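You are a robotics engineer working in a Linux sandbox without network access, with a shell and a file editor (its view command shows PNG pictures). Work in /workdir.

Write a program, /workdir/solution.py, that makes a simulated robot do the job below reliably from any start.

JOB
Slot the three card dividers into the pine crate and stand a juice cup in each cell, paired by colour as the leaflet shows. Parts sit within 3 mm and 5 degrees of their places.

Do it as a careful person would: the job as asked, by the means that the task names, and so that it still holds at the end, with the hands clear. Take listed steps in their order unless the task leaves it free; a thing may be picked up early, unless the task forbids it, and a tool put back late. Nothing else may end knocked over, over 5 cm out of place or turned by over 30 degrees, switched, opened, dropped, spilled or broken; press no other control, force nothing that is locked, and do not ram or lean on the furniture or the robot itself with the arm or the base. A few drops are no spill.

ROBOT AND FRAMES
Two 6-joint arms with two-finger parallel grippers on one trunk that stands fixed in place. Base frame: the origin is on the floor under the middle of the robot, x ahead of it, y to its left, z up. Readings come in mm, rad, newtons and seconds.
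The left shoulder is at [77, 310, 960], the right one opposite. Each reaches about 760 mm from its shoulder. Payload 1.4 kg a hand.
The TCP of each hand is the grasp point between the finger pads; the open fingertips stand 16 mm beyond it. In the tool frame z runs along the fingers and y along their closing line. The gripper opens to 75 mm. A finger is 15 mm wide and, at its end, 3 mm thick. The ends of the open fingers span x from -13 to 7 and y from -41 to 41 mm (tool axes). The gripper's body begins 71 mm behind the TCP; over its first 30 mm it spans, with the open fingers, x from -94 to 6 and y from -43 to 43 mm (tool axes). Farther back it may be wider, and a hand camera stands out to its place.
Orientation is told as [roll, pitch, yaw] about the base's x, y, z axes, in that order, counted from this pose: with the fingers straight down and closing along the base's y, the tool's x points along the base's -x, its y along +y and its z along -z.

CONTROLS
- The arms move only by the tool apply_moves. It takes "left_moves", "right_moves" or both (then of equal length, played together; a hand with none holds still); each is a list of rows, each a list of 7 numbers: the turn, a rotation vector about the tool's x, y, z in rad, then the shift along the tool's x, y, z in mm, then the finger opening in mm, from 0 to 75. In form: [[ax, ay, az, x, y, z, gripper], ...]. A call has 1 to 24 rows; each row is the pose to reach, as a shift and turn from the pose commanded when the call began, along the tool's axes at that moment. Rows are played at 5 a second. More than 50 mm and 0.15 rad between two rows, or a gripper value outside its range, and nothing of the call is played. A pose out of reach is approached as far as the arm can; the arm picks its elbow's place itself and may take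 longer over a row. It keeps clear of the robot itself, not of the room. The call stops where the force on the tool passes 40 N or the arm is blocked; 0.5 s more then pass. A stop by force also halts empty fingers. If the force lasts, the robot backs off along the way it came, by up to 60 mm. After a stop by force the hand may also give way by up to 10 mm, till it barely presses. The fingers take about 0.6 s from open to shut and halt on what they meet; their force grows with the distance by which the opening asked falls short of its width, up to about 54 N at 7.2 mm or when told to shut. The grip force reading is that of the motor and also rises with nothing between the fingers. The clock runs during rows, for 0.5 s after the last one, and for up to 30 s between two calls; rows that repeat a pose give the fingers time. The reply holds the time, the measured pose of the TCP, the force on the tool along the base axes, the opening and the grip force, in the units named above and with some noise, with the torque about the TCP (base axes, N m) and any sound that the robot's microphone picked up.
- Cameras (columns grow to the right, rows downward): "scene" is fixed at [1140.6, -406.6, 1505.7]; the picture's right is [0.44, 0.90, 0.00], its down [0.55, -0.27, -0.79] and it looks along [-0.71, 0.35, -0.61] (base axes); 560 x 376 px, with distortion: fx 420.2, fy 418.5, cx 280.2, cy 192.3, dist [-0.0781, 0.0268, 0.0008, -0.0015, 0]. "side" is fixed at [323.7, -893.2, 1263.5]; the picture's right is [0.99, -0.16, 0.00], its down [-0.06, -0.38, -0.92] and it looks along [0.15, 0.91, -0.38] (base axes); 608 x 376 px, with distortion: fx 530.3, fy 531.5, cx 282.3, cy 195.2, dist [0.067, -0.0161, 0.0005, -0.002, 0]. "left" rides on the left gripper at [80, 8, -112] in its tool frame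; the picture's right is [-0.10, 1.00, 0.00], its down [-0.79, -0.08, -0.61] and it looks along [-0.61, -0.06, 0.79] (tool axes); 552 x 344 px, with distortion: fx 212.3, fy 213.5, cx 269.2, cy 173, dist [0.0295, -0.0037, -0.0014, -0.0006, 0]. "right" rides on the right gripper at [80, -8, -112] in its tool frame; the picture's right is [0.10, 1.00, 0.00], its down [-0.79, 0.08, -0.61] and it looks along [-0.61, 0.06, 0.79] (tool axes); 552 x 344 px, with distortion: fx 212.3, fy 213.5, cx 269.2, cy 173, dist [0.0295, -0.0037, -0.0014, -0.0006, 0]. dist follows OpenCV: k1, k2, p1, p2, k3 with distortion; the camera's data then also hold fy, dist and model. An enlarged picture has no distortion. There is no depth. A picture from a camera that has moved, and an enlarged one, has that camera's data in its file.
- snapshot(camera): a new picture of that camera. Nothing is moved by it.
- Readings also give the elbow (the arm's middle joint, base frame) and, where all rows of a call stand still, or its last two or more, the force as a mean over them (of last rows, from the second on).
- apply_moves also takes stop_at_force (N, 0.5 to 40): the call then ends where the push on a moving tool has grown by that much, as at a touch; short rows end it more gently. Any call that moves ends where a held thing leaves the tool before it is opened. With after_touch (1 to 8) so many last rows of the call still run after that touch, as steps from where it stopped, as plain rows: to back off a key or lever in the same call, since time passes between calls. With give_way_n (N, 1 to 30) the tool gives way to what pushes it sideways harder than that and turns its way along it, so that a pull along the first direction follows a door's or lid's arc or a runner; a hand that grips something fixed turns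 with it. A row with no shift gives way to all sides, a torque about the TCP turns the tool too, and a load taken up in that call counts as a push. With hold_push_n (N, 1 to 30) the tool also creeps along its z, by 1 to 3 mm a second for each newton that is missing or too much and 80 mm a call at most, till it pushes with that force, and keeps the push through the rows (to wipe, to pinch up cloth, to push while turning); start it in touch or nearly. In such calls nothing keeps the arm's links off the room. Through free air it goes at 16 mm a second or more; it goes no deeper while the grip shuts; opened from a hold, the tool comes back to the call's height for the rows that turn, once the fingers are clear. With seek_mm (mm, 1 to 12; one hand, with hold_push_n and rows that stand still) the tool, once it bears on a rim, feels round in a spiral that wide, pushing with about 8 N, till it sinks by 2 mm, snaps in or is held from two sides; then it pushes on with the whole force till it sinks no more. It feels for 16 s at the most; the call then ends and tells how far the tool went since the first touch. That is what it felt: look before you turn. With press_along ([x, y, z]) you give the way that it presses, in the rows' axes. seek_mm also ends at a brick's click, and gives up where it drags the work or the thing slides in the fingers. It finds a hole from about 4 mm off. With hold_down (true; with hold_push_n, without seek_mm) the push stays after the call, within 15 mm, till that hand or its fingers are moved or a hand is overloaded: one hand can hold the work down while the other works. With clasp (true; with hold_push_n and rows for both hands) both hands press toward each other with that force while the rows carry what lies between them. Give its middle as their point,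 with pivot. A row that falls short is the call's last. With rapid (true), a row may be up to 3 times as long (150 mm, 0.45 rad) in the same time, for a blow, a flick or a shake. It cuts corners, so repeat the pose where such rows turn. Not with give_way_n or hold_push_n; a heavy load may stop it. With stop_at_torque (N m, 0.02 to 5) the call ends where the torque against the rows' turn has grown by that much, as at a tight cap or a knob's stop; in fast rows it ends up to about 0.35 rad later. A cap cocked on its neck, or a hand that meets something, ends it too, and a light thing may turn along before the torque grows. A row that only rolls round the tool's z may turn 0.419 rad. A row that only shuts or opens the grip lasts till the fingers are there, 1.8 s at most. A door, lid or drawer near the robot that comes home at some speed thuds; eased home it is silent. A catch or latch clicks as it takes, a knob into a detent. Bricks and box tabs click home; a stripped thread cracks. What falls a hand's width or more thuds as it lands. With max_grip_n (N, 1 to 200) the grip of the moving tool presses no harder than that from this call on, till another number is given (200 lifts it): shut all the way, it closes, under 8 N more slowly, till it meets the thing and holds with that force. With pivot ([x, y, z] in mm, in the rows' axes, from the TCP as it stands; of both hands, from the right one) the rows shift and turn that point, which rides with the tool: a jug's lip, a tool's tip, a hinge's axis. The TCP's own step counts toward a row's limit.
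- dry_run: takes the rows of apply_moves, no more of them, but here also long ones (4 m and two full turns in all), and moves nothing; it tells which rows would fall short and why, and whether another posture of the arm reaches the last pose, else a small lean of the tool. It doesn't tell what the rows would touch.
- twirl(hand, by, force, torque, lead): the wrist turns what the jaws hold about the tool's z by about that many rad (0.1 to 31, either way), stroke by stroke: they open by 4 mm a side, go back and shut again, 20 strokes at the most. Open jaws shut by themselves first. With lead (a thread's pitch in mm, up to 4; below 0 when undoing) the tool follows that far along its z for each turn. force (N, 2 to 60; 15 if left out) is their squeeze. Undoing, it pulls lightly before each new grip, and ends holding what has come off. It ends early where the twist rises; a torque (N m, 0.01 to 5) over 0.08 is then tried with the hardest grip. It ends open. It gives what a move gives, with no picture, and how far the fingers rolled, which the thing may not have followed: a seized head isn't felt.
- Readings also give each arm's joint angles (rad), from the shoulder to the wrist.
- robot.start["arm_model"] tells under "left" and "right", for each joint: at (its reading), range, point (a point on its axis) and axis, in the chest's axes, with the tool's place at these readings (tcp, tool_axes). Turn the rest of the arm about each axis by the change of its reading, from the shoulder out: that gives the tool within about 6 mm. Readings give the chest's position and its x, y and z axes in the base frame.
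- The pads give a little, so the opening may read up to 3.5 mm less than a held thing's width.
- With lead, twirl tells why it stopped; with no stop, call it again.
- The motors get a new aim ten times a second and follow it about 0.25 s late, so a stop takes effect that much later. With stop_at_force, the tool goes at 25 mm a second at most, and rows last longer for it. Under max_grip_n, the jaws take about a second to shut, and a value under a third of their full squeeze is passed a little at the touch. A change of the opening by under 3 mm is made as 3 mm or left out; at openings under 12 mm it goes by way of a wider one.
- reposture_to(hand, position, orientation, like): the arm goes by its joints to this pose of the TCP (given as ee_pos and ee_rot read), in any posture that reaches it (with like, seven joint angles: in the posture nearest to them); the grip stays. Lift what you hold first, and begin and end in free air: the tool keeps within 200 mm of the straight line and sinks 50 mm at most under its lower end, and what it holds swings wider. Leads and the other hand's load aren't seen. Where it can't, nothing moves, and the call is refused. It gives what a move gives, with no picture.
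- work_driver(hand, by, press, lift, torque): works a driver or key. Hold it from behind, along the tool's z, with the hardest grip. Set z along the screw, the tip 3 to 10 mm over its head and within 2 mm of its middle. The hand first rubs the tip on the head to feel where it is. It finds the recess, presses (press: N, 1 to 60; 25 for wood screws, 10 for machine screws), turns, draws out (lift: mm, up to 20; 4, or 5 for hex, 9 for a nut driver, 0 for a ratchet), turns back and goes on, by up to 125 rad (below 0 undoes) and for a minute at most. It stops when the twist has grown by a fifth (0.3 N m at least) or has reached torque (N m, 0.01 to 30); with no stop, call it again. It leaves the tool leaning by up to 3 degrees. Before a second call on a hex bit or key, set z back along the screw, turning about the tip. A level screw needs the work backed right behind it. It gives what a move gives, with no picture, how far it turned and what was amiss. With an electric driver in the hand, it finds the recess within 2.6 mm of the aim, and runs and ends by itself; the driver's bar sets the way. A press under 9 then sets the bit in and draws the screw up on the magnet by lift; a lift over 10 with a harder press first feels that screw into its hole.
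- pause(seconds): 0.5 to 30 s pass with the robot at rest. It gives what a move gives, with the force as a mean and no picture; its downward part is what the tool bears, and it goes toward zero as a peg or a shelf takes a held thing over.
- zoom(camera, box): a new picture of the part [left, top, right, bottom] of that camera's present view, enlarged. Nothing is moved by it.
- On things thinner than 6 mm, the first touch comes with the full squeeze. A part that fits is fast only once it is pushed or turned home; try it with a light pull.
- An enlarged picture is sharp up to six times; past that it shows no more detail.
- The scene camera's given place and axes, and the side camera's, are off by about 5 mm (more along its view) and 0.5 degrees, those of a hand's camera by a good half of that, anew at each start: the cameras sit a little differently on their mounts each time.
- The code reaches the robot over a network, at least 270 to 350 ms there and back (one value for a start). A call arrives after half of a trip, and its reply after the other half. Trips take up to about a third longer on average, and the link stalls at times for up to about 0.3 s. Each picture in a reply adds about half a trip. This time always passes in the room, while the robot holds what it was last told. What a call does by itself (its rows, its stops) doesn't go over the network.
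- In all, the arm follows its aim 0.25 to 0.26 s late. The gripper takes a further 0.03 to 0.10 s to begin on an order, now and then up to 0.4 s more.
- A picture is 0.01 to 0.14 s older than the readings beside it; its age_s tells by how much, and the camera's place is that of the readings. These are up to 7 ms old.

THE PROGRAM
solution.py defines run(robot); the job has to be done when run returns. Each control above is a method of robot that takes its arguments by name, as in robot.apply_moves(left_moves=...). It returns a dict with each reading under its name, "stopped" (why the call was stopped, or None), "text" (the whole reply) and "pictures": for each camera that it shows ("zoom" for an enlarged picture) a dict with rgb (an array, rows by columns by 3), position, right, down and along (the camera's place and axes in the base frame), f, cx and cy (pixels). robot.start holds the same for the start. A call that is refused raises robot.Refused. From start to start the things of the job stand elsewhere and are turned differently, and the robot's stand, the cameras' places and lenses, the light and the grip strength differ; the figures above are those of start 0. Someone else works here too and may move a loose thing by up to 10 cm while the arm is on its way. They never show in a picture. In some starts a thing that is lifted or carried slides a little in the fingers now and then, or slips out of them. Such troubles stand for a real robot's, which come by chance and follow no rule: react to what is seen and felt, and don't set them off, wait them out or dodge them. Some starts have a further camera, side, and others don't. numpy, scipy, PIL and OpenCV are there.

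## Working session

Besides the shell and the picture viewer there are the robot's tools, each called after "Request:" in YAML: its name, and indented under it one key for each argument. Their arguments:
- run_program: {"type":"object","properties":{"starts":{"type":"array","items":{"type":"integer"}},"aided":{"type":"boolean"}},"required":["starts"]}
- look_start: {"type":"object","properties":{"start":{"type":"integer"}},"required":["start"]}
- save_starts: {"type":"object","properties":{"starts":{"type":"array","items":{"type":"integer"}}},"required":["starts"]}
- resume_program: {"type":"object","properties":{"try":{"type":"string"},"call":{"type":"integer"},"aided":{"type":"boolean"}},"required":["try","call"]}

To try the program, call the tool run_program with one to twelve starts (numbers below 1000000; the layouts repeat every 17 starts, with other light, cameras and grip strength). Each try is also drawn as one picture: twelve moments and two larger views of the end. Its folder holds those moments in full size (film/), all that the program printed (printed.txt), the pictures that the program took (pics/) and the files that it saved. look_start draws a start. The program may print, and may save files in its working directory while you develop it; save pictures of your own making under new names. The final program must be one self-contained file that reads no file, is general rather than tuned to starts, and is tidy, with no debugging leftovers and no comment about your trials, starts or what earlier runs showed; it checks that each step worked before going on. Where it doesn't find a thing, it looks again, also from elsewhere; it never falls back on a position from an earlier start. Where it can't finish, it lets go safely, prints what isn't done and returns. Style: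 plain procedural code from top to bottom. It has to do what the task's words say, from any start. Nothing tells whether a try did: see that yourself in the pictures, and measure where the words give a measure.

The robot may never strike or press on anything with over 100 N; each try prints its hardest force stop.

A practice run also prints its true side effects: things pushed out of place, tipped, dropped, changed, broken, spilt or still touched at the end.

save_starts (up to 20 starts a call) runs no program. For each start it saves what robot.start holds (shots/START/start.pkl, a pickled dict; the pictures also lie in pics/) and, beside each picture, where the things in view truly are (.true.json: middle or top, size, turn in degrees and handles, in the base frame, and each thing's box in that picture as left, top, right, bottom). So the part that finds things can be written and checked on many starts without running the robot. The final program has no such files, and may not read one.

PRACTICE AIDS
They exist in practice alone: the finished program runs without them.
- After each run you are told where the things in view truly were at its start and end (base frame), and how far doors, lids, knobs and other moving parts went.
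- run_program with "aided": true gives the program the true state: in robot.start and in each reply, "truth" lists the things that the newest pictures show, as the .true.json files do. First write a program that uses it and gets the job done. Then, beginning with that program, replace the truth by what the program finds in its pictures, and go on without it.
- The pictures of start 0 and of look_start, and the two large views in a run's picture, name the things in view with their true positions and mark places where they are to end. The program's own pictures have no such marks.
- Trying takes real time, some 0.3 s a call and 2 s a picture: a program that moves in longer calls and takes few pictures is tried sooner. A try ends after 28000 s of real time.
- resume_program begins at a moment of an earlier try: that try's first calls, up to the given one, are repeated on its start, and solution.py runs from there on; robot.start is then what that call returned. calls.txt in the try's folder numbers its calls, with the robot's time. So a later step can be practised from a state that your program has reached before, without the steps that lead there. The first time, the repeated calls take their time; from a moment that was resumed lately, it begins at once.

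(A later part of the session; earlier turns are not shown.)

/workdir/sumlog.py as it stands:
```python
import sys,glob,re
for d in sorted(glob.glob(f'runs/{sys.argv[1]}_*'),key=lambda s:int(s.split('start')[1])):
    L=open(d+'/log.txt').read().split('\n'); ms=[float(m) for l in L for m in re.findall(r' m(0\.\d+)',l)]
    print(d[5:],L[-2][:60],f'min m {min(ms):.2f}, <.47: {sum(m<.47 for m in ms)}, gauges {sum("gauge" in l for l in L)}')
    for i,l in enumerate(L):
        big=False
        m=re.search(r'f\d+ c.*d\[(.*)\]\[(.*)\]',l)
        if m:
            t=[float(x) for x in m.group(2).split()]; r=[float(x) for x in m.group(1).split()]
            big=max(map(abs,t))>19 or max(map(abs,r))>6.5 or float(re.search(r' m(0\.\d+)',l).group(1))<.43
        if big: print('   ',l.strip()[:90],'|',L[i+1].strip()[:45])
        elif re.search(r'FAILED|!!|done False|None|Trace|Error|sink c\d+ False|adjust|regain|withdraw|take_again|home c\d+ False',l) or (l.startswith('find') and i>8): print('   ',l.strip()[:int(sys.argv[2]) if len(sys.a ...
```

Request:
run_program:
  starts: [2,3,5,6,7,8,9,11,12,13,14,15]

```text
start 2: the program ran to its end; ended at 1037 s after 605 calls; force stops 0; side effects: none; picture: runs/010_start2/film.png
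truly, at the start (base frame, mm): pine cup crate middle [544.0, -25.0, 766.0], turned -106.0 degrees; long divider middle [638.0, 305.0, 777.0], turned -107.0 degrees; short divider middle [524.0, 340.0, 777.0], turned -107.0 degrees; short divider middle [581.0, 323.0, 777.0], turned -107.0 degrees; juice cup middle [460.0, -432.0, 790.0], turned -109.0 degrees; juice cup middle [407.0, -321.0, 790.0], turned -109.0 degrees; juice cup middle [542.0, -460.0, 790.0], turned -109.0 degrees; juice cup middle [489.0, -349.0, 790.0], turned -109.0 degrees; juice cup middle [379.0, -404.0, 790.0], turned -109.0 degrees; juice cup middle [570.0, -377.0, 790.0], turned -109.0 degrees; divider board middle [581.0, 323.0, 751.0], turned -107.0 degrees; cup board middle [474.0, -391.0, 743.0], turned -109.0 degrees
truly, at the end (base frame, mm): pine cup crate middle [351.0, -10.0, 766.0], turned -89.0 degrees; long divider middle [352.0, -10.0, 777.0], turned 91.0 degrees; short divider middle [352.0, 24.0, 777.0], turned -179.0 degrees; short divider middle [352.0, -44.0, 777.0], turned -179.0 degrees; juice cup middle [317.0, 58.0, 790.0], turned -47.0 degrees; juice cup middle [386.0, 58.0, 790.0], turned -59.0 degrees; juice cup middle [318.0, -11.0, 790.0], turned -47.0 degrees; juice cup middle [387.0, -10.0, 790.0], turned -58.0 degrees; juice cup middle [385.0, -78.0, 790.0], turned -49.0 degrees; juice cup middle [318.0, -80.0, 790.0], turned -56.0 degrees; cup board middle [474.0, -391.0, 743.0], turned -109.0 degrees; divider board middle [580.0, 299.0, 751.0], turned -107.0 degrees

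start 3: the program ran to its end; ended at 1341 s after 829 calls; force stops 0; side effects: none; picture: runs/010_start3/film.png
truly, at the start (base frame, mm): pine cup crate middle [512.0, 209.0, 766.0], turned -50.0 degrees; long divider middle [447.0, 532.0, 777.0], turned -68.0 degrees; short divider middle [336.0, 487.0, 777.0], turned -68.0 degrees; short divider middle [392.0, 510.0, 777.0], turned -68.0 degrees; juice cup middle [587.0, -208.0, 790.0], turned -82.0 degrees; juice cup middle [490.0, -132.0, 790.0], turned -82.0 degrees; juice cup middle [673.0, -196.0, 790.0], turned -82.0 degrees; juice cup middle [575.0, -121.0, 790.0], turned -82.0 degrees; juice cup middle [502.0, -219.0, 790.0], turned -82.0 degrees; juice cup middle [661.0, -109.0, 790.0], turned -82.0 degrees; divider board middle [392.0, 510.0, 751.0], turned -68.0 degrees
truly, at the end (base frame, mm): pine cup crate middle [348.0, 10.0, 766.0], turned -87.0 degrees; long divider middle [349.0, 10.0, 777.0], turned -87.0 degrees; short divider middle [347.0, 44.0, 777.0], turned -177.0 degrees; short divider middle [351.0, -24.0, 777.0], turned -177.0 degrees; juice cup middle [310.0, 76.0, 790.0], turned -43.0 degrees; juice cup middle [379.0, 80.0, 790.0], turned -56.0 degrees; juice cup middle [314.0, 9.0, 790.0], turned -42.0 degrees; juice cup middle [384.0, 12.0, 790.0], turned -55.0 degrees; juice cup middle [388.0, -56.0, 790.0], turned -46.0 degrees; juice cup middle [319.0, -59.0, 790.0], turned -53.0 degrees; divider board middle [394.0, 510.0, 751.0], turned -68.0 degrees; cup board middle [581.0, -164.0, 743.0], turned -82.0 degrees

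start 5: the program ran to its end; ended at 1107 s after 666 calls; force stops 0; side effects: none; picture: runs/010_start5/film.png
truly, at the start (base frame, mm): pine cup crate middle [591.0, -4.0, 766.0], turned -99.0 degrees; long divider middle [636.0, 316.0, 777.0], turned -106.0 degrees; short divider middle [520.0, 349.0, 777.0], turned -106.0 degrees; short divider middle [578.0, 333.0, 777.0], turned -106.0 degrees; juice cup middle [461.0, -391.0, 790.0], turned -105.0 degrees; juice cup middle [401.0, -283.0, 790.0], turned -105.0 degrees; juice cup middle [544.0, -414.0, 790.0], turned -105.0 degrees; juice cup middle [484.0, -306.0, 790.0], turned -105.0 degrees; juice cup middle [378.0, -368.0, 790.0], turned -105.0 degrees; juice cup middle [567.0, -329.0, 790.0], turned -105.0 degrees; divider board middle [578.0, 333.0, 751.0], turned -106.0 degrees; cup board middle [472.0, -349.0, 743.0], turned -105.0 degrees
truly, at the end (base frame, mm): pine cup crate middle [347.0, -16.0, 766.0], turned -91.0 degrees; long divider middle [348.0, -15.0, 777.0], turned 89.0 degrees; short divider middle [349.0, 19.0, 777.0], turned 179.0 degrees; short divider middle [347.0, -50.0, 777.0], turned 178.0 degrees; juice cup middle [314.0, 55.0, 790.0], turned -55.0 degrees; juice cup middle [384.0, 52.0, 790.0], turned -60.0 degrees; juice cup middle [314.0, -16.0, 790.0], turned -50.0 degrees; juice cup middle [381.0, -17.0, 790.0], turned -61.0 degrees; juice cup middle [381.0, -87.0, 790.0], turned -50.0 degrees; juice cup middle [311.0, -83.0, 790.0], turned -59.0 degrees; cup board middle [472.0, -349.0, 743.0], turned -105.0 degrees; divider board middle [567.0, 343.0, 751.0], turned -104.0 degrees

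start 6: the program ran to its end; ended at 943 s after 590 calls; force stops 0; side effects: none; picture: runs/010_start6/film.png
truly, at the start (base frame, mm): pine cup crate middle [577.0, -134.0, 766.0], turned -101.0 degrees; long divider middle [633.0, 231.0, 777.0], turned -93.0 degrees; short divider middle [513.0, 236.0, 777.0], turned -93.0 degrees; short divider middle [573.0, 233.0, 777.0], turned -93.0 degrees; juice cup middle [449.0, -458.0, 790.0], turned -106.0 degrees; juice cup middle [391.0, -349.0, 790.0], turned -106.0 degrees; juice cup middle [531.0, -482.0, 790.0], turned -106.0 degrees; juice cup middle [473.0, -373.0, 790.0], turned -106.0 degrees; juice cup middle [366.0, -434.0, 790.0], turned -106.0 degrees; juice cup middle [556.0, -397.0, 790.0], turned -106.0 degrees; cup board middle [461.0, -415.0, 743.0], turned -106.0 degrees
truly, at the end (base frame, mm): pine cup crate middle [357.0, 5.0, 766.0], turned -88.0 degrees; long divider middle [357.0, 5.0, 777.0], turned -88.0 degrees; short divider middle [356.0, 40.0, 777.0], turned 2.0 degrees; short divider middle [358.0, -29.0, 777.0], turned 2.0 degrees; juice cup middle [320.0, 72.0, 790.0], turned -39.0 degrees; juice cup middle [388.0, 74.0, 790.0], turned -54.0 degrees; juice cup middle [322.0, 4.0, 790.0], turned -39.0 degrees; juice cup middle [392.0, 7.0, 790.0], turned -51.0 degrees; juice cup middle [393.0, -62.0, 790.0], turned -37.0 degrees; juice cup middle [324.0, -65.0, 790.0], turned -50.0 degrees; cup board middle [461.0, -415.0, 743.0], turned -106.0 degrees; divider board middle [572.0, 247.0, 751.0], turned -93.0 degrees

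start 7: the program ran to its end; ended at 1002 s after 600 calls; force stops 0; side effects: none; picture: runs/010_start7/film.png
truly, at the start (base frame, mm): pine cup crate middle [536.0, -57.0, 766.0], turned -85.0 degrees; long divider middle [590.0, 317.0, 777.0], turned -93.0 degrees; short divider middle [470.0, 324.0, 777.0], turned -93.0 degrees; short divider middle [530.0, 320.0, 777.0], turned -93.0 degrees; juice cup middle [485.0, -378.0, 790.0], turned -109.0 degrees; juice cup middle [431.0, -267.0, 790.0], turned -109.0 degrees; juice cup middle [566.0, -406.0, 790.0], turned -109.0 degrees; juice cup middle [513.0, -295.0, 790.0], turned -109.0 degrees; juice cup middle [403.0, -351.0, 790.0], turned -109.0 degrees; juice cup middle [594.0, -322.0, 790.0], turned -109.0 degrees; divider board middle [530.0, 320.0, 751.0], turned -93.0 degrees; cup board middle [499.0, -337.0, 743.0], turned -109.0 degrees
truly, at the end (base frame, mm): pine cup crate middle [343.0, 4.0, 766.0], turned -88.0 degrees; long divider middle [343.0, 4.0, 777.0], turned 92.0 degrees; short divider middle [341.0, 39.0, 777.0], turned 2.0 degrees; short divider middle [344.0, -30.0, 777.0], turned 2.0 degrees; juice cup middle [305.0, 71.0, 790.0], turned -51.0 degrees; juice cup middle [374.0, 73.0, 790.0], turned -66.0 degrees; juice cup middle [309.0, 5.0, 790.0], turned -51.0 degrees; juice cup middle [378.0, 5.0, 790.0], turned -63.0 degrees; juice cup middle [380.0, -64.0, 790.0], turned -55.0 degrees; juice cup middle [312.0, -66.0, 790.0], turned -59.0 degrees; cup board middle [499.0, -337.0, 743.0], turned -109.0 degrees; divider board middle [524.0, 319.0, 751.0], turned -93.0 degrees

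start 8: the program ran to its end; ended at 1359 s after 855 calls; force stops 0; side effects: none; picture: runs/010_start8/film.png
truly, at the start (base frame, mm): pine cup crate middle [544.0, 6.0, 766.0], turned -72.0 degrees; long divider middle [597.0, 314.0, 777.0], turned -106.0 degrees; short divider middle [481.0, 346.0, 777.0], turned -106.0 degrees; short divider middle [539.0, 330.0, 777.0], turned -106.0 degrees; juice cup middle [489.0, -357.0, 790.0], turned -101.0 degrees; juice cup middle [422.0, -254.0, 790.0], turned -101.0 degrees; juice cup middle [573.0, -374.0, 790.0], turned -101.0 degrees; juice cup middle [507.0, -271.0, 790.0], turned -101.0 degrees; juice cup middle [405.0, -340.0, 790.0], turned -101.0 degrees; juice cup middle [591.0, -288.0, 790.0], turned -101.0 degrees; divider board middle [539.0, 330.0, 751.0], turned -106.0 degrees; cup board middle [498.0, -314.0, 743.0], turned -101.0 degrees
truly, at the end (base frame, mm): pine cup crate middle [347.0, 4.0, 766.0], turned -87.0 degrees; long divider middle [348.0, 4.0, 777.0], turned 93.0 degrees; short divider middle [346.0, 38.0, 777.0], turned -177.0 degrees; short divider middle [350.0, -30.0, 777.0], turned -177.0 degrees; juice cup middle [309.0, 69.0, 790.0], turned -55.0 degrees; juice cup middle [377.0, 73.0, 790.0], turned -59.0 degrees; juice cup middle [314.0, 2.0, 790.0], turned -45.0 degrees; juice cup middle [382.0, 7.0, 790.0], turned -57.0 degrees; juice cup middle [385.0, -64.0, 790.0], turned -50.0 degrees; juice cup middle [318.0, -67.0, 790.0], turned -54.0 degrees; cup board middle [498.0, -314.0, 743.0], turned -101.0 degrees; divider board middle [533.0, 328.0, 751.0], turned -106.0 degrees

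start 9: the program ran to its end; ended at 229 s after 140 calls; force stops 0; side effects: none; picture: runs/010_start9/film.png
truly, at the start (base frame, mm): pine cup crate middle [514.0, 232.0, 766.0], turned -74.0 degrees; long divider middle [479.0, 541.0, 777.0], turned -64.0 degrees; short divider middle [371.0, 489.0, 777.0], turned -64.0 degrees; short divider middle [425.0, 515.0, 777.0], turned -64.0 degrees; juice cup middle [586.0, -191.0, 790.0], turned -78.0 degrees; juice cup middle [483.0, -123.0, 790.0], turned -78.0 degrees; juice cup middle [670.0, -172.0, 790.0], turned -78.0 degrees; juice cup middle [567.0, -105.0, 790.0], turned -78.0 degrees; juice cup middle [502.0, -209.0, 790.0], turned -78.0 degrees; juice cup middle [651.0, -86.0, 790.0], turned -78.0 degrees; divider board middle [425.0, 515.0, 751.0], turned -64.0 degrees
truly, at the end (base frame, mm): pine cup crate middle [351.0, 22.0, 766.0], turned -87.0 degrees; long divider middle [351.0, 21.0, 777.0], turned -87.0 degrees; short divider middle [373.0, 491.0, 777.0], turned -64.0 degrees; short divider middle [462.0, 539.0, 759.0], turned -64.0 degrees; juice cup middle [586.0, -191.0, 790.0], turned -78.0 degrees; juice cup middle [483.0, -124.0, 790.0], turned -78.0 degrees; juice cup middle [670.0, -172.0, 790.0], turned -78.0 degrees; juice cup middle [567.0, -105.0, 790.0], turned -78.0 degrees; juice cup middle [502.0, -210.0, 790.0], turned -78.0 degrees; juice cup middle [651.0, -86.0, 790.0], turned -78.0 degrees; divider board middle [427.0, 517.0, 751.0], turned -64.0 degrees; cup board middle [577.0, -148.0, 743.0], turned -78.0 degrees
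Not done: the first short divider was lost

start 11: the program ran to its end; ended at 1070 s after 639 calls; force stops 0; side effects: none; picture: runs/010_start11/film.png
truly, at the start (base frame, mm): pine cup crate middle [573.0, -88.0, 766.0], turned -131.0 degrees; long divider middle [659.0, 264.0, 777.0], turned -102.0 degrees; short divider middle [542.0, 289.0, 777.0], turned -102.0 degrees; short divider middle [601.0, 276.0, 777.0], turned -102.0 degrees; juice cup middle [438.0, -453.0, 790.0], turned -111.0 degrees; juice cup middle [389.0, -339.0, 790.0], turned -111.0 degrees; juice cup middle [518.0, -484.0, 790.0], turned -111.0 degrees; juice cup middle [469.0, -371.0, 790.0], turned -111.0 degrees; juice cup middle [357.0, -421.0, 790.0], turned -111.0 degrees; juice cup middle [550.0, -402.0, 790.0], turned -111.0 degrees; cup board middle [454.0, -412.0, 743.0], turned -111.0 degrees
truly, at the end (base frame, mm): pine cup crate middle [344.0, -13.0, 766.0], turned -90.0 degrees; long divider middle [344.0, -13.0, 777.0], turned 90.0 degrees; short divider middle [344.0, 21.0, 777.0], turned 180.0 degrees; short divider middle [345.0, -47.0, 777.0], turned 0.0 degrees; juice cup middle [309.0, 55.0, 790.0], turned -44.0 degrees; juice cup middle [379.0, 55.0, 790.0], turned -60.0 degrees; juice cup middle [310.0, -13.0, 790.0], turned -43.0 degrees; juice cup middle [378.0, -13.0, 790.0], turned -58.0 degrees; juice cup middle [379.0, -82.0, 790.0], turned -45.0 degrees; juice cup middle [309.0, -82.0, 790.0], turned -55.0 degrees; cup board middle [454.0, -412.0, 743.0], turned -111.0 degrees; divider board middle [594.0, 296.0, 751.0], turned -102.0 degrees

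start 12: the program ran to its end; ended at 1020 s after 611 calls; force stops 0; side effects: none; picture: runs/010_start12/film.png
truly, at the start (base frame, mm): pine cup crate middle [579.0, 40.0, 766.0], turned -102.0 degrees; long divider middle [622.0, 284.0, 777.0], turned -125.0 degrees; short divider middle [524.0, 352.0, 777.0], turned -125.0 degrees; short divider middle [573.0, 318.0, 777.0], turned -125.0 degrees; juice cup middle [449.0, -413.0, 790.0], turned -104.0 degrees; juice cup middle [386.0, -307.0, 790.0], turned -104.0 degrees; juice cup middle [532.0, -434.0, 790.0], turned -104.0 degrees; juice cup middle [470.0, -328.0, 790.0], turned -104.0 degrees; juice cup middle [365.0, -393.0, 790.0], turned -104.0 degrees; juice cup middle [553.0, -348.0, 790.0], turned -104.0 degrees; divider board middle [573.0, 318.0, 751.0], turned -125.0 degrees; cup board middle [459.0, -371.0, 743.0], turned -104.0 degrees
truly, at the end (base frame, mm): pine cup crate middle [351.0, 7.0, 766.0], turned -90.0 degrees; long divider middle [351.0, 8.0, 777.0], turned 90.0 degrees; short divider middle [351.0, 42.0, 777.0], turned -180.0 degrees; short divider middle [351.0, -27.0, 777.0], turned -180.0 degrees; juice cup middle [316.0, 76.0, 790.0], turned -42.0 degrees; juice cup middle [386.0, 75.0, 790.0], turned -58.0 degrees; juice cup middle [316.0, 8.0, 790.0], turned -43.0 degrees; juice cup middle [386.0, 7.0, 790.0], turned -56.0 degrees; juice cup middle [386.0, -62.0, 790.0], turned -41.0 degrees; juice cup middle [317.0, -62.0, 790.0], turned -52.0 degrees; cup board middle [459.0, -371.0, 743.0], turned -104.0 degrees; divider board middle [562.0, 316.0, 751.0], turned -126.0 degrees
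truly, parts that move: keep carton short first flap turns from 0 (shut) to 190 (open) degrees: 120 at the start, 120 to 120 on the way, 120 at the end

start 13: the program ran to its end; ended at 919 s after 592 calls; force stops 0; side effects: none; picture: runs/010_start13/film.png
truly, at the start (base frame, mm): pine cup crate middle [552.0, 188.0, 766.0], turned -86.0 degrees; long divider middle [516.0, 471.0, 777.0], turned -90.0 degrees; short divider middle [396.0, 471.0, 777.0], turned -90.0 degrees; short divider middle [456.0, 471.0, 777.0], turned -90.0 degrees; juice cup middle [553.0, -266.0, 790.0], turned -79.0 degrees; juice cup middle [452.0, -196.0, 790.0], turned -79.0 degrees; juice cup middle [638.0, -250.0, 790.0], turned -79.0 degrees; juice cup middle [537.0, -180.0, 790.0], turned -79.0 degrees; juice cup middle [469.0, -283.0, 790.0], turned -79.0 degrees; juice cup middle [621.0, -164.0, 790.0], turned -79.0 degrees; divider board middle [456.0, 471.0, 751.0], turned -90.0 degrees; cup board middle [545.0, -223.0, 743.0], turned -79.0 degrees
truly, at the end (base frame, mm): pine cup crate middle [359.0, 15.0, 766.0], turned -85.0 degrees; long divider middle [359.0, 15.0, 777.0], turned 96.0 degrees; short divider middle [356.0, 50.0, 777.0], turned -175.0 degrees; short divider middle [362.0, -20.0, 777.0], turned -175.0 degrees; juice cup middle [317.0, 81.0, 790.0], turned -31.0 degrees; juice cup middle [388.0, 87.0, 790.0], turned -41.0 degrees; juice cup middle [324.0, 11.0, 790.0], turned -28.0 degrees; juice cup middle [394.0, 18.0, 790.0], turned -41.0 degrees; juice cup middle [399.0, -49.0, 790.0], turned -28.0 degrees; juice cup middle [331.0, -56.0, 790.0], turned -50.0 degrees; cup board middle [545.0, -223.0, 743.0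], turned -79.0 degrees; divider board middle [462.0, 470.0, 751.0], turned -90.0 degrees

start 14: the program ran to its end; ended at 1157 s after 712 calls; force stops 0; side effects: none; picture: runs/010_start14/film.png
truly, at the start (base frame, mm): pine cup crate middle [532.0, -113.0, 766.0], turned -100.0 degrees; long divider middle [642.0, 283.0, 777.0], turned -99.0 degrees; short divider middle [523.0, 302.0, 777.0], turned -99.0 degrees; short divider middle [583.0, 292.0, 777.0], turned -99.0 degrees; juice cup middle [442.0, -439.0, 790.0], turned -103.0 degrees; juice cup middle [378.0, -333.0, 790.0], turned -103.0 degrees; juice cup middle [525.0, -458.0, 790.0], turned -103.0 degrees; juice cup middle [461.0, -353.0, 790.0], turned -103.0 degrees; juice cup middle [358.0, -419.0, 790.0], turned -103.0 degrees; juice cup middle [545.0, -372.0, 790.0], turned -103.0 degrees; cup board middle [451.0, -396.0, 743.0], turned -103.0 degrees
truly, at the end (base frame, mm): pine cup crate middle [344.0, 4.0, 766.0], turned -88.0 degrees; long divider middle [345.0, 4.0, 777.0], turned 92.0 degrees; short divider middle [344.0, 39.0, 777.0], turned 2.0 degrees; short divider middle [346.0, -30.0, 777.0], turned 2.0 degrees; juice cup middle [307.0, 71.0, 790.0], turned -38.0 degrees; juice cup middle [377.0, 73.0, 790.0], turned -58.0 degrees; juice cup middle [530.0, -454.0, 790.0], turned -96.0 degrees; juice cup middle [379.0, 5.0, 790.0], turned -51.0 degrees; juice cup middle [384.0, -63.0, 790.0], turned -29.0 degrees; juice cup middle [313.0, -65.0, 790.0], turned -49.0 degrees; cup board middle [452.0, -396.0, 743.0], turned -103.0 degrees; divider board middle [574.0, 291.0, 751.0], turned -99.0 degrees
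Not done: no further cup could be taken

start 15: the program ran to its end; ended at 946 s after 609 calls; force stops 0; side effects: none; picture: runs/010_start15/film.png
truly, at the start (base frame, mm): pine cup crate middle [568.0, 177.0, 766.0], turned -89.0 degrees; long divider middle [547.0, 477.0, 777.0], turned -76.0 degrees; short divider middle [430.0, 449.0, 777.0], turned -76.0 degrees; short divider middle [489.0, 463.0, 777.0], turned -76.0 degrees; juice cup middle [527.0, -290.0, 790.0], turned -103.0 degrees; juice cup middle [464.0, -184.0, 790.0], turned -103.0 degrees; juice cup middle [611.0, -310.0, 790.0], turned -103.0 degrees; juice cup middle [548.0, -204.0, 790.0], turned -103.0 degrees; juice cup middle [443.0, -270.0, 790.0], turned -103.0 degrees; juice cup middle [631.0, -224.0, 790.0], turned -103.0 degrees; divider board middle [489.0, 463.0, 751.0], turned -76.0 degrees; cup board middle [537.0, -247.0, 743.0], turned -103.0 degrees
truly, at the end (base frame, mm): pine cup crate middle [340.0, 9.0, 766.0], turned -90.0 degrees; long divider middle [340.0, 8.0, 777.0], turned -90.0 degrees; short divider middle [340.0, 43.0, 777.0], turned 0.0 degrees; short divider middle [340.0, -26.0, 777.0], turned 0.0 degrees; juice cup middle [305.0, 79.0, 790.0], turned -60.0 degrees; juice cup middle [375.0, 76.0, 790.0], turned -75.0 degrees; juice cup middle [306.0, 8.0, 790.0], turned -60.0 degrees; juice cup middle [376.0, 8.0, 790.0], turned -70.0 degrees; juice cup middle [374.0, -61.0, 790.0], turned -63.0 degrees; juice cup middle [305.0, -59.0, 790.0], turned -64.0 degrees; cup board middle [537.0, -247.0, 743.0], turned -103.0 degrees; divider board middle [476.0, 465.0, 751.0], turned -76.0 degrees
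```

```bash
cd /workdir && python3 sumlog.py 010
```

```text
010_start2 end t=1932 calls 605 fits 185 min m 0.51, <.47: 0, gauges 35
    f1 c6 m0.73 col0.30 n346 d[-0.7  3.   0.1][ -0.9  -0.7 -19.4] | sight left crate OK (515,-51,740 y-112.1) too
    f3 c13 m0.66 col0.15 n267 d[0.  3.4 4.3][-46.1  15.    6.5] | sight right crate OK (543,-20,740 y-107.8) to
    find c35 crate
    f8 c40 m0.79 col0.13 n352 d[-1.  -1.2 -0.1][-18.7 -22.4   0.3] | sight left dividers' board OK (576,320,740 y-
    f15 c85 m0.54 col0.19 n267 d[-3.7 -1.7  0.2][13.5 34.4  6.6] | sight left crate OK (364,-29,740 y-95.3) tool
    !! STOP 425 stopped in row 8 (right hand): the held thing left the tool; the commanded pose is now the measured one time: 732.1 | left_ee_pos: [250.4,
010_start3 end t=2371 calls 829 fits 256 min m 0.45, <.47: 1, gauges 50
    withdraw c68 [] t=242
    withdraw c87 [] t=309
    take_again c190 [] t=719
    withdraw c204 [] t=764
    adjust_cup c480 [('yellow', 1)] t=1594
    take_again c480 [] t=1594
    adjust_cup c705 [('yellow', -1)] t=2111
    take_again c705 [] t=2111
    adjust_cup c742 [('yellow', -1)] t=2191
    take_again c742 [] t=2191
    adjust_cup c781 [('orange', -1)] t=2275
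    take_again c783 [] t=2279
010_start5 end t=2080 calls 666 fits 205 min m 0.50, <.47: 0, gauges 42
    f1 c6 m0.73 col0.30 n287 d[-5.9  2.4  1.9][ 16.6  21.6 -55.2] | sight left crate OK (598,12,740 y-97.8) tool(
    withdraw c105 [] t=404
    sink c126 False miss[-0.5  1.7 27.3] F[-2.1  5.3 14.3]
    withdraw c128 [] t=499
    f40 c133 m0.76 col0.00 n163 d[  2.5 -15.9   0.7][ 18.7   1.3 -11.1] | gauge (18.3,-2.9,69.4 r[  2.6 -15.7   0.4]) g
    !! STOP 393 stopped in row 10 (right hand): the held thing left the tool; the commanded pose is now the measured one time: 642.6 | left_ee_pos: [289.9
010_start6 end t=1723 calls 590 fits 170 min m 0.55, <.47: 0, gauges 31
    f3 c13 m0.72 col0.14 n329 d[-1.5  0.4 -4.8][ 16.7 -22.7  -3.6] | sight right crate OK (574,-136,740 y-104.1) t
    find c35 crate
010_start7 end t=1880 calls 600 fits 176 min m 0.54, <.47: 0, gauges 33
    f1 c6 m0.68 col0.30 n355 d[-1.1  2.7  0.5][  1.1  -0.1 -25.3] | sight left crate OK (525,-60,740 y-86.8) tool
    find c31 crate
    f151 c549 m0.68 col0.26 n90 d[-0.4  0.1  0.2][ 2.9 19.4 -1.8] | sight right orange cup OK (594,-322,746 y-4.4
010_start8 end t=2396 calls 855 fits 287 min m 0.49, <.47: 0, gauges 53
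    adjust_cup c441 [('teal', -1)] t=1446
    take_again c443 [] t=1451
    adjust_cup c647 [('yellow', -1)] t=1967
    take_again c647 [] t=1967
    adjust_cup c681 [('yellow', -1)] t=2031
    take_again c681 [] t=2031
    adjust_cup c724 [('yellow', -1)] t=2114
    take_again c726 [] t=2118
    adjust_cup c766 [('teal', 1)] t=2200
    take_again c768 [] t=2204
    adjust_cup c807 [('teal', -1)] t=2282
    take_again c809 [] t=2286
010_start9 end t=501 calls 140 fits 39 min m 0.56, <.47: 0, gauges 8
    !! STOP 140 stopped in row 5 (left hand): the held thing left the tool; the commanded pose is now the measured one time: 228.7 | left_ee_pos: [413.6, 
010_start11 end t=1911 calls 639 fits 197 min m 0.59, <.47: 0, gauges 38
    f3 c13 m0.74 col0.13 n347 d[ 0.6  1.3 -6.2][ 34.8 -11.2   5.2] | sight right crate OK (574,-86,740 y-132.4) to
    find c34 crate
    f15 c83 m0.65 col0.20 n260 d[-1.7  0.2 -0. ][ 21.5 -33.7   5.3] | sight left crate OK (342,-24,740 y-85.7) tool
    adjust_cup c386 [('teal', 1)] t=1286
    take_again c386 [] t=1286
010_start12 end t=1871 calls 611 fits 191 min m 0.27, <.47: 1, gauges 38
    f22 c96 m0.77 col0.00 n164 d[ 2.5 -6.6 -0.3][ 6.6 -0.1  1.1] | gauge (4.1,-0.1,41.5 r[ 2.3 -6.2 -0.1]) grip(
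    withdraw c96 [] t=352
    f165 c539 m0.27 col0.17 n153 d[ 2.5 -3.7  0.2][ 4.2  3.6 15.4] | sight right orange cup FAILED (673,-46,746 y2
    sight right orange cup FAILED (673,-46,746 y22.5) tool(668,-48,900 h22 t55) slant[-1.1 -1.7  0. ] lift-1.5
010_start13 end t=1798 calls 592 fits 185 min m 0.45, <.47: 3, gauges 39
    f7 c35 m0.80 col0.16 n371 d[-2.7  1.  -0.2][-18.  -24.2   2.6] | sight left dividers' board OK (456,473,740 y-
    f11 c61 m0.59 col0.22 n199 d[ 3.1 -2.   8.7][-8.2  2.  -3.9] | sight right crate OK (350,22,740 y-81.2) tool
010_start14 end t=2138 calls 712 fits 201 min m 0.52, <.47: 0, gauges 40
    find c30 crate
    !! STOP 289 stopped in row 11 (right hand): the held thing left the tool; the commanded pose is now the measured one time: 491.1 | left_ee_pos: [264.7
    adjust_cup c356 [('orange', 1)] t=1236
    take_again c356 [] t=1236
    adjust_cup c414 [('orange', 1)] t=1366
    take_again c414 [] t=1366
    f178 c595 m0.67 col0.29 n90 d[-0.7  0.2  0.2][-1.8 29.7 -5. ] | sight right orange cup OK (552,-366,746 y-11.
    f199 c665 m0.68 col0.34 n97 d[-1.   1.3 -0.6][-19.2  21.2  -3.7] | sight right yellow cup OK (534,-451,746 y-21.
    !! STOP 678 stopped in row 9 (right hand): the held thing left the tool; the commanded pose is now the measured one time: 1092.1 | left_ee_pos: [214.5
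010_start15 end t=1802 calls 609 fits 181 min m 0.50, <.47: 0, gauges 35
```

```bash
cd /workdir && grep -n -B14 -A12 'STOP' runs/010_start9/log.txt | cut -c1-420; ls runs/010_start9 | head -60; ls runs/010_start9/film
```

```text
98-  inspect (1.1,0.8,6.2 r[ 0.1 -0.1 -0.1])
99-take_card c122 [1] t=439
100-      f37 c126 m0.78 col0.13 n275 d[-0.6  1.4 -0.2][-2.   2.4 -1.9]
101-    sight left dividers' board OK (429,520,740 y-63.3) tool(406,550,878 h-63 t16) slant[2.1 0.9 0. ] lift-3.8
102-    home c128 True miss[-0.3  0.5 -0.3  0.4 -0.2 -1.5] reach58
103-      f38 c129 m0.70 col0.20 n254 d[ 0.   0.  -0.1][0.1 0.  0.4]
104-    sight left dividers' board OK (429,520,740 y-63.4) tool(414,551,835 h-64 t16) slant[2. 1. 0.] lift-4.1
105-    home c129 True miss[-0.2  0.5 -0.2  0.4 -0.4 -1.4] reach57
106-    sink c134 True miss[-0.2 -0.4  0.3] F[-0.6  0.2  1.6]
107-      f39 c135 m0.71 col0.20 n248 d[-0.1 -0.1 -0. ][-0.  -0.5 -0.8]
108-    sight left dividers' board OK (429,520,740 y-63.4) tool(413,551,803 h-64 t15) slant[2.1 0.9 0. ] lift-3.3
109-    home c135 True miss[-0.2 -0.1 -0.1  0.9  0.2  1.1] reach57
110-  jaws left 0.0 -> 2.5 c136 grip 21.6 F[ 0.5 -0.4  0.8]
111-insert_card c137 [1] t=489
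112:   !! STOP 140 stopped in row 5 (left hand): the held thing left the tool; the commanded pose is now the measured one time: 228.7 | left_ee_pos: [413.6, 546.0, 904.8] | left_ee_rot: [0.02, -0.293, -1.098] | left_wrist_force: [0.2, 0.5, -0.8] | left_moment: [0.02, -0.01, -0.02] | left_opening: 0.0 | left_grip_force: 0.0 | left_joint angles: [-0.623, 0.648, 0.0, 1.243, 1.278, 1.278, -1.723] | left_elbow: [206.1, 40
113-end t=501 calls 140 fits 39
calls.txt
f001.jpg
f002.jpg
f003.jpg
f004.jpg
f005.jpg
f006.jpg
f007.jpg
f008.jpg
f009.jpg
f010.jpg
f011.jpg
f012.jpg
f013.jpg
f014.jpg
f015.jpg
f016.jpg
f017.jpg
f018.jpg
f019.jpg
f020.jpg
f021.jpg
f022.jpg
f023.jpg
f024.jpg
f025.jpg
f026.jpg
f027.jpg
f028.jpg
f029.jpg
f030.jpg
f031.jpg
f032.jpg
f033.jpg
f034.jpg
f035.jpg
f036.jpg
f037.jpg
f038.jpg
f039.jpg
film
film.png
log.txt
pics
printed.txt
solution.py
00_0s.png
01_22s.png
02_40s.png
03_52s.png
04_71s.png
05_90s.png
06_107s.png
07_126s.png
08_149s.png
09_167s.png
10_200s.png
11_229s.png
```

View /workdir/runs/010_start9/film.png

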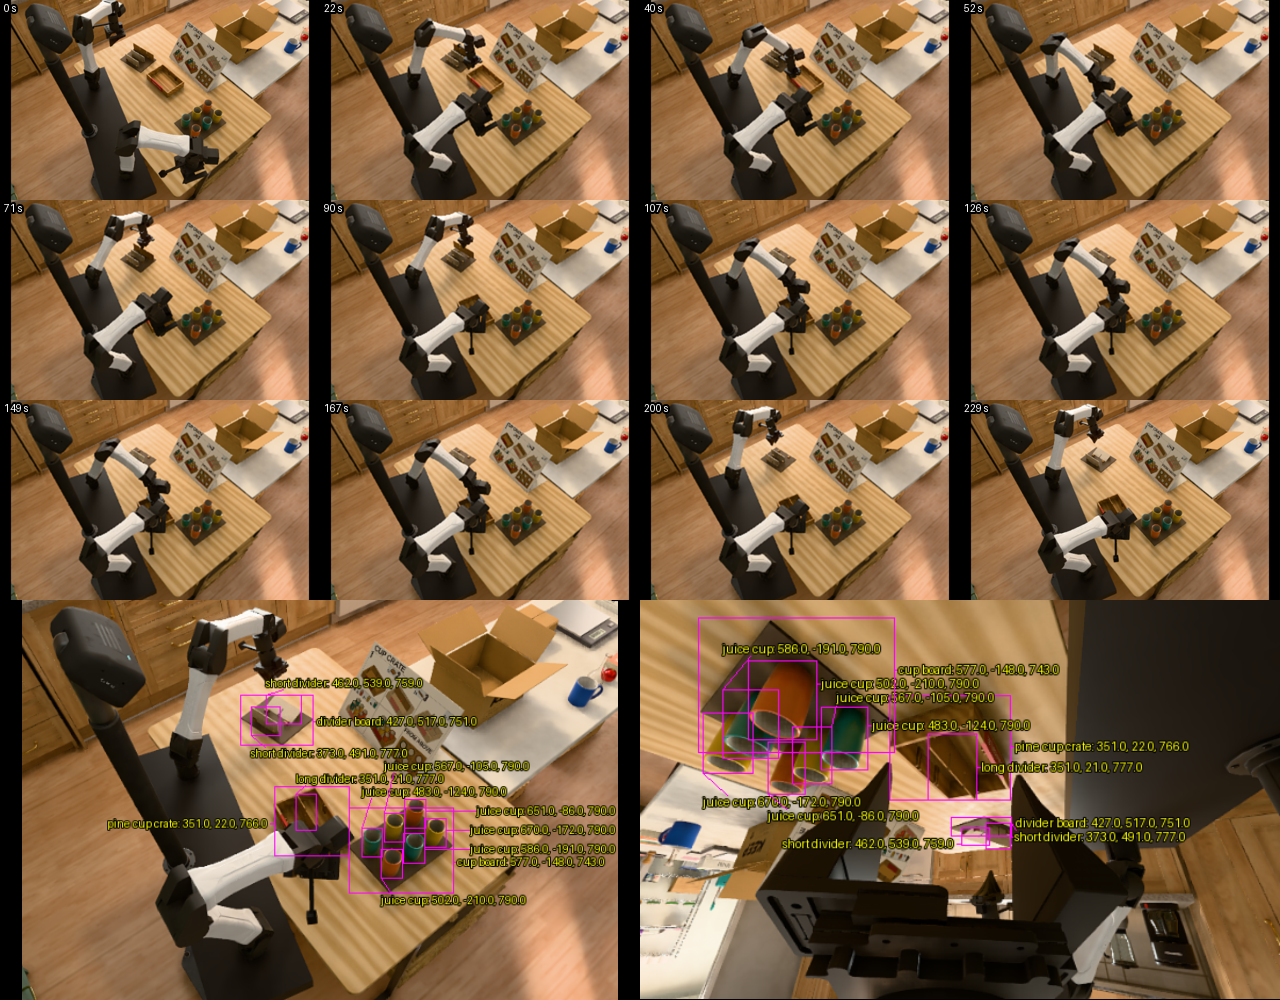

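```bash
cd /workdir && for s in 2 5 14; do echo == $s; grep -n -B7 -A9 'STOP' runs/010_start$s/log.txt | cut -c1-330; done
```

```text
== 2
362-    sight right yellow cup OK (491,-352,746 y-6.6) tool(486,-353,862 h-7 t20) slant[-1.8  2.7  0. ] lift-3.5
363-    home c416 True miss[ 0.2 -0.1  0.  -1.   0.8  0.4] reach118
364-    sink c421 True miss[ 0.3 -0.3  1.5] F[ 0.1 -0.1  1.3]
365-      f126 c422 m0.74 col0.31 n122 d[0.1 0.  0.1][-0.1  0.9 -0.9]
366-    sight right yellow cup OK (491,-352,746 y-6.5) tool(488,-352,830 h-7 t20) slant[-2.   2.7  0. ] lift-2.7
367-    home c423 True miss[-0.4 -0.2  0.2  0.3  0.6  0.4] reach129
368-  jaws right 0.0 -> 49.6 c424 grip 12.5 F[-0.4 -0.3  0.7]
369:   !! STOP 425 stopped in row 8 (right hand): the held thing left the tool; the commanded pose is now the measured one time: 732.1 | left_ee_pos: [250.4, 298.0, 977.3] | left_ee_rot: [0.047, -0.437, -1.33] | left_wrist_force: [1.0, 0.4, 0.9] | left_moment: [0.04, 0.02, 0.08] | left_opening: 75.0 | left_grip_force: 0.1 | left
370-  jaws right 70.0 -> 69.6 c426 grip 0.1 F[-0.3  0.5 -0.5]
371-  cups y(541,-466)1.67 y(494,-351)1.66 of 3
372-  plan ('yellow', 1) (494,-351,746 y0.0) [ 9.  -6.7 20. ]
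373-      f127 c434 m0.73 col0.35 n88 d[0.  0.  0.1][ 6.9 -0.9  1. ]
374-    sight right yellow cup OK (500,-353,746 y-6.6) tool(490,-351,903 h-7 t20) slant[-2.   2.7  0. ] lift-3.6
375-    home c435 True miss[ 0.1  0.1  0.4 -0.3  1.2 -1.3] reach109
376-      f128 c436 m0.72 col0.36 n114 d[0.  0.  0.1][ 0.1 -1.  -0.3]
377-    sight right yellow cup OK (500,-354,746 y-6.5) tool(497,-354,862 h-6 t20) slant[-2.   2.7  0. ] lift-3.3
378-    home c436 True miss[ 0.1  0.1  0.3 -0.2  0.2 -0.6] reach109
== 5
338-    sight right teal cup OK (401,-283,746 y2.2) tool(398,-285,865 h2 t20) slant[-0.3 -1.   0. ] lift3.7
339-    home c385 True miss[-0.3 -0.1 -0.1  0.9  0.8  0.7] reach171
340-    sink c390 True miss[-0.4 -0.7 -0.2] F[0.3 0.7 1.7]
341-      f122 c391 m0.72 col0.28 n118 d[0.2 0.  0. ][-0.3 -0.2 -0.1]
342-    sight right teal cup OK (400,-284,746 y2.3) tool(396,-284,828 h2 t20) slant[-0.6 -1.  -0. ] lift3.8
343-    home c391 True miss[-0.3 -0.  -0.  -0.5  0.3  0.3] reach170
344-  jaws right 0.0 -> 50.2 c392 grip 7.3 F[-3.2 -1.1  0.8]
345:   !! STOP 393 stopped in row 10 (right hand): the held thing left the tool; the commanded pose is now the measured one time: 642.6 | left_ee_pos: [289.9, 143.8, 975.6] | left_ee_rot: [0.007, -0.379, -1.136] | left_wrist_force: [-1.1, 0.6, 0.9] | left_mean force: [0.04, 0.14, 1.08] | left_moment: [-0.01, 0.01, 0.06] | left_o
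346-  jaws right 70.0 -> 70.3 c394 grip 0.0 F[0.3 0.  0.7]
347-  cups t(402,-285)1.74 t(451,-389)1.69 y(480,-308)1.74 y(551,-422)1.66 of 4
348-  plan ('teal', 1) (402,-285,746 y0.0) [ 9.   2.5 20. ]
349-      f123 c402 m0.67 col0.28 n90 d[-0.  -0.1  0. ][2.3 1.1 0.5]
350-    sight right teal cup OK (404,-284,746 y2.5) tool(398,-286,903 h3 t20) slant[-0.5 -1.  -0. ] lift3.3
351-    home c404 True miss[ 0.2  0.1  0.3  0.4  0.  -0.5] reach174
352-      f124 c405 m0.67 col0.27 n114 d[-0.1  0.   0. ][-0.1 -0.5 -0.3]
353-    sight right teal cup OK (404,-284,746 y2.5) tool(401,-284,862 h3 t20) slant[-0.5 -1.   0. ] lift3.5
354-    home c405 True miss[ 0.3  0.2  0.2  0.4 -0.5  0. ] reach174
== 14
233-    sight right teal cup OK (383,-329,746 y-6.9) tool(380,-328,862 h-6 t20) slant[ 2.1 -1.7  0. ] lift6.0
234-    home c281 True miss[ 0.2 -0.1  0.2  0.5 -0.1 -1. ] reach157
235-    sink c286 True miss[ 0.6 -0.9  0.7] F[ 0.8 -0.6  2.5]
236-      f81 c287 m0.69 col0.21 n119 d[ 0.   0.1 -0.1][ 0.5 -0.6 -0.7]
237-    sight right teal cup OK (383,-330,746 y-7.0) tool(379,-330,829 h-7 t20) slant[ 2.1 -1.8 -0. ] lift6.7
238-    home c287 True miss[-0.2  0.2 -0.1  0.4  0.3  1. ] reach158
239-  jaws right 0.0 -> 50.6 c288 grip 12.8 F[2.6 0.1 1.7]
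240:   !! STOP 289 stopped in row 11 (right hand): the held thing left the tool; the commanded pose is now the measured one time: 491.1 | left_ee_pos: [264.7, 289.8, 1050.4] | left_ee_rot: [-0.028, -0.283, 0.012] | left_wrist_force: [1.5, -0.9, 2.4] | left_mean force: [1.51, -0.57, 1.34] | left_moment: [0.01, -0.03, 0.03] | left
241-  jaws right 70.0 -> 69.8 c290 grip 0.0 F[ 0.4  0.2 -0.8]
242-  cups t(390,-336)1.54 t(436,-442)1.51 y(461,-359)1.67 y(540,-479)1.57 o(359,-423)1.51 o(547,-397)1.48 of 5
243-  plan ('orange', 1) (359,-423,746 y0.0) [  9.  -22.3  20. ]
244-      f82 c298 m0.68 col0.29 n90 d[-0.  -0.2  0. ][2.  7.6 2.3]
245-    sight right orange cup OK (363,-416,746 y-22.3) tool(356,-422,901 h-22 t20) slant[ 2.1 -1.6 -0. ] lift4.4
246-    home c300 True miss[ 0.3  0.2  0.3  0.1 -0.7  0.3] reach157
247-      f83 c301 m0.69 col0.26 n114 d[-0.2 -0.1  0.1][-0.   0.  -0.8]
248-    sight right orange cup OK (363,-416,746 y-22.2) tool(360,-414,863 h-22 t20) slant[ 2.3 -1.5  0. ] lift5.2
249-    home c301 True miss[ 0.5 -0.   0.2  0.3 -0.4  0.8] reach156
--
573-    sight right yellow cup OK (533,-451,746 y-20.8) tool(530,-449,860 h-21 t19) slant[ 2.3 -1.6  0. ] lift5.7
574-    home c669 True miss[-0.3 -0.4 -0.5  0.3 -0.3 -1.3] reach44
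575-    sink c674 True miss[ 1.3 -1.3  2.6] F[-2.2  1.9  1.8]
576-      f201 c675 m0.74 col0.20 n122 d[0.2 0.  0.1][-0.6 -1.1 -0.7]
577-    sight right yellow cup OK (532,-452,746 y-20.7) tool(530,-451,830 h-21 t20) slant[ 2.2 -1.6  0. ] lift6.3
578-    home c676 True miss[-0.3 -0.2  0.1  0.2 -0.2  0.2] reach54
579-  jaws right 0.0 -> 50.9 c677 grip 9.9 F[ 1.5  0.5 -0.2]
580:   !! STOP 678 stopped in row 9 (right hand): the held thing left the tool; the commanded pose is now the measured one time: 1092.1 | left_ee_pos: [214.5, 156.9, 975.3] | left_ee_rot: [-0.019, -0.475, -1.115] | left_wrist_force: [0.0, 0.5, 0.3] | left_moment: [0.02, -0.01, -0.01] | left_opening: 74.9 | left_grip_force: 0.1 |
581-  jaws right 70.0 -> 69.8 c679 grip 0.0 F[-0.4  0.6  0. ]
582-  cups  of 5
583-  cups  of 5
584-  cups  of 1
585-  cups  of 4
586-  cups  of 3
587-  cups  of 5
588-  cups  of 5
589-  cups  of 1
```

```bash
cd /workdir && sed -n 134,142p runs/010_start9/calls.txt | cut -c1-700; tail -32 runs/010_start14/log.txt | cut -c1-200
```

```text
134 216.7 s apply_moves
135 217.2 s zoom
136 220.9 s apply_moves
137 223.6 s apply_moves
138 225.3 s apply_moves
139 226.8 s apply_moves
140 228.7 s apply_moves
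  gauge (68.1,-34.0,7.4 r[  0.3  -0.2 135.1]) grip(25.5,1.4,74.9 r[  -0.2 -158.5   -3.3]) F[ 0.8 -0.1 -1.4] op50.9
  jaws right 63.0 -> 63.0 c659 grip 0.1 F[ 0.7 -0.1 -0.3]
      f196 c661 m0.60 col0.22 n307 d[ 0.2 -0.1 -0.1][1.3 0.6 1. ]
    sight right crate OK (349,8,740 y-90.8) tool(316,-64,869 h45 t22) slant[ 1.3 -0.9 -0. ] lift3.4
      f197 c662 m0.71 col0.28 n287 d[ 0. -0.  0.][-0.  0.  0.]
    sight left crate OK (345,6,740 y-87.7) tool(214,157,978 h-64 t26) slant[2.2 0.1 0. ] lift1.9
      f198 c662 m0.67 col0.00 n113 d[-0.1  0.4 -0. ][1.  0.4 0.6]
  inspect (68.0,-34.0,6.6 r[ -0.5   0.1 135. ])
take_cup c662 [] t=2024
  plan ('yellow', -1) (540,-479,746 y0.0) [  9.  -20.4  20. ]
      f199 c665 m0.68 col0.34 n97 d[-1.   1.3 -0.6][-19.2  21.2  -3.7]
    sight right yellow cup OK (534,-451,746 y-21.1) tool(537,-479,907 h-20 t21) slant[ 2.3 -2.2  0. ] lift7.1
    home c667 True miss[-0.1 -0.1 -0.3 -0.6 -0.4 -0.6] reach41
      f200 c668 m0.69 col0.29 n111 d[ 0.  -0.6  0.3][ 0.5 -0.5  1.4]
    sight right yellow cup OK (533,-451,746 y-20.8) tool(530,-449,860 h-21 t19) slant[ 2.3 -1.6  0. ] lift5.7
    home c669 True miss[-0.3 -0.4 -0.5  0.3 -0.3 -1.3] reach44
    sink c674 True miss[ 1.3 -1.3  2.6] F[-2.2  1.9  1.8]
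      f201 c675 m0.74 col0.20 n122 d[0.2 0.  0.1][-0.6 -1.1 -0.7]
    sight right yellow cup OK (532,-452,746 y-20.7) tool(530,-451,830 h-21 t20) slant[ 2.2 -1.6  0. ] lift6.3
    home c676 True miss[-0.3 -0.2  0.1  0.2 -0.2  0.2] reach54
  jaws right 0.0 -> 50.9 c677 grip 9.9 F[ 1.5  0.5 -0.2]
   !! STOP 678 stopped in row 9 (right hand): the held thing left the tool; the commanded pose is now the measured one time: 1092.1 | left_ee_pos: [214.5, 156.9, 975.3] | left_ee_rot: [-0.019, -0.475,
  jaws right 70.0 -> 69.8 c679 grip 0.0 F[-0.4  0.6  0. ]
  cups  of 5
  cups  of 5
  cups  of 1
  cups  of 4
  cups  of 3
  cups  of 5
  cups  of 5
  cups  of 1
end t=2138 calls 712 fits 201
```

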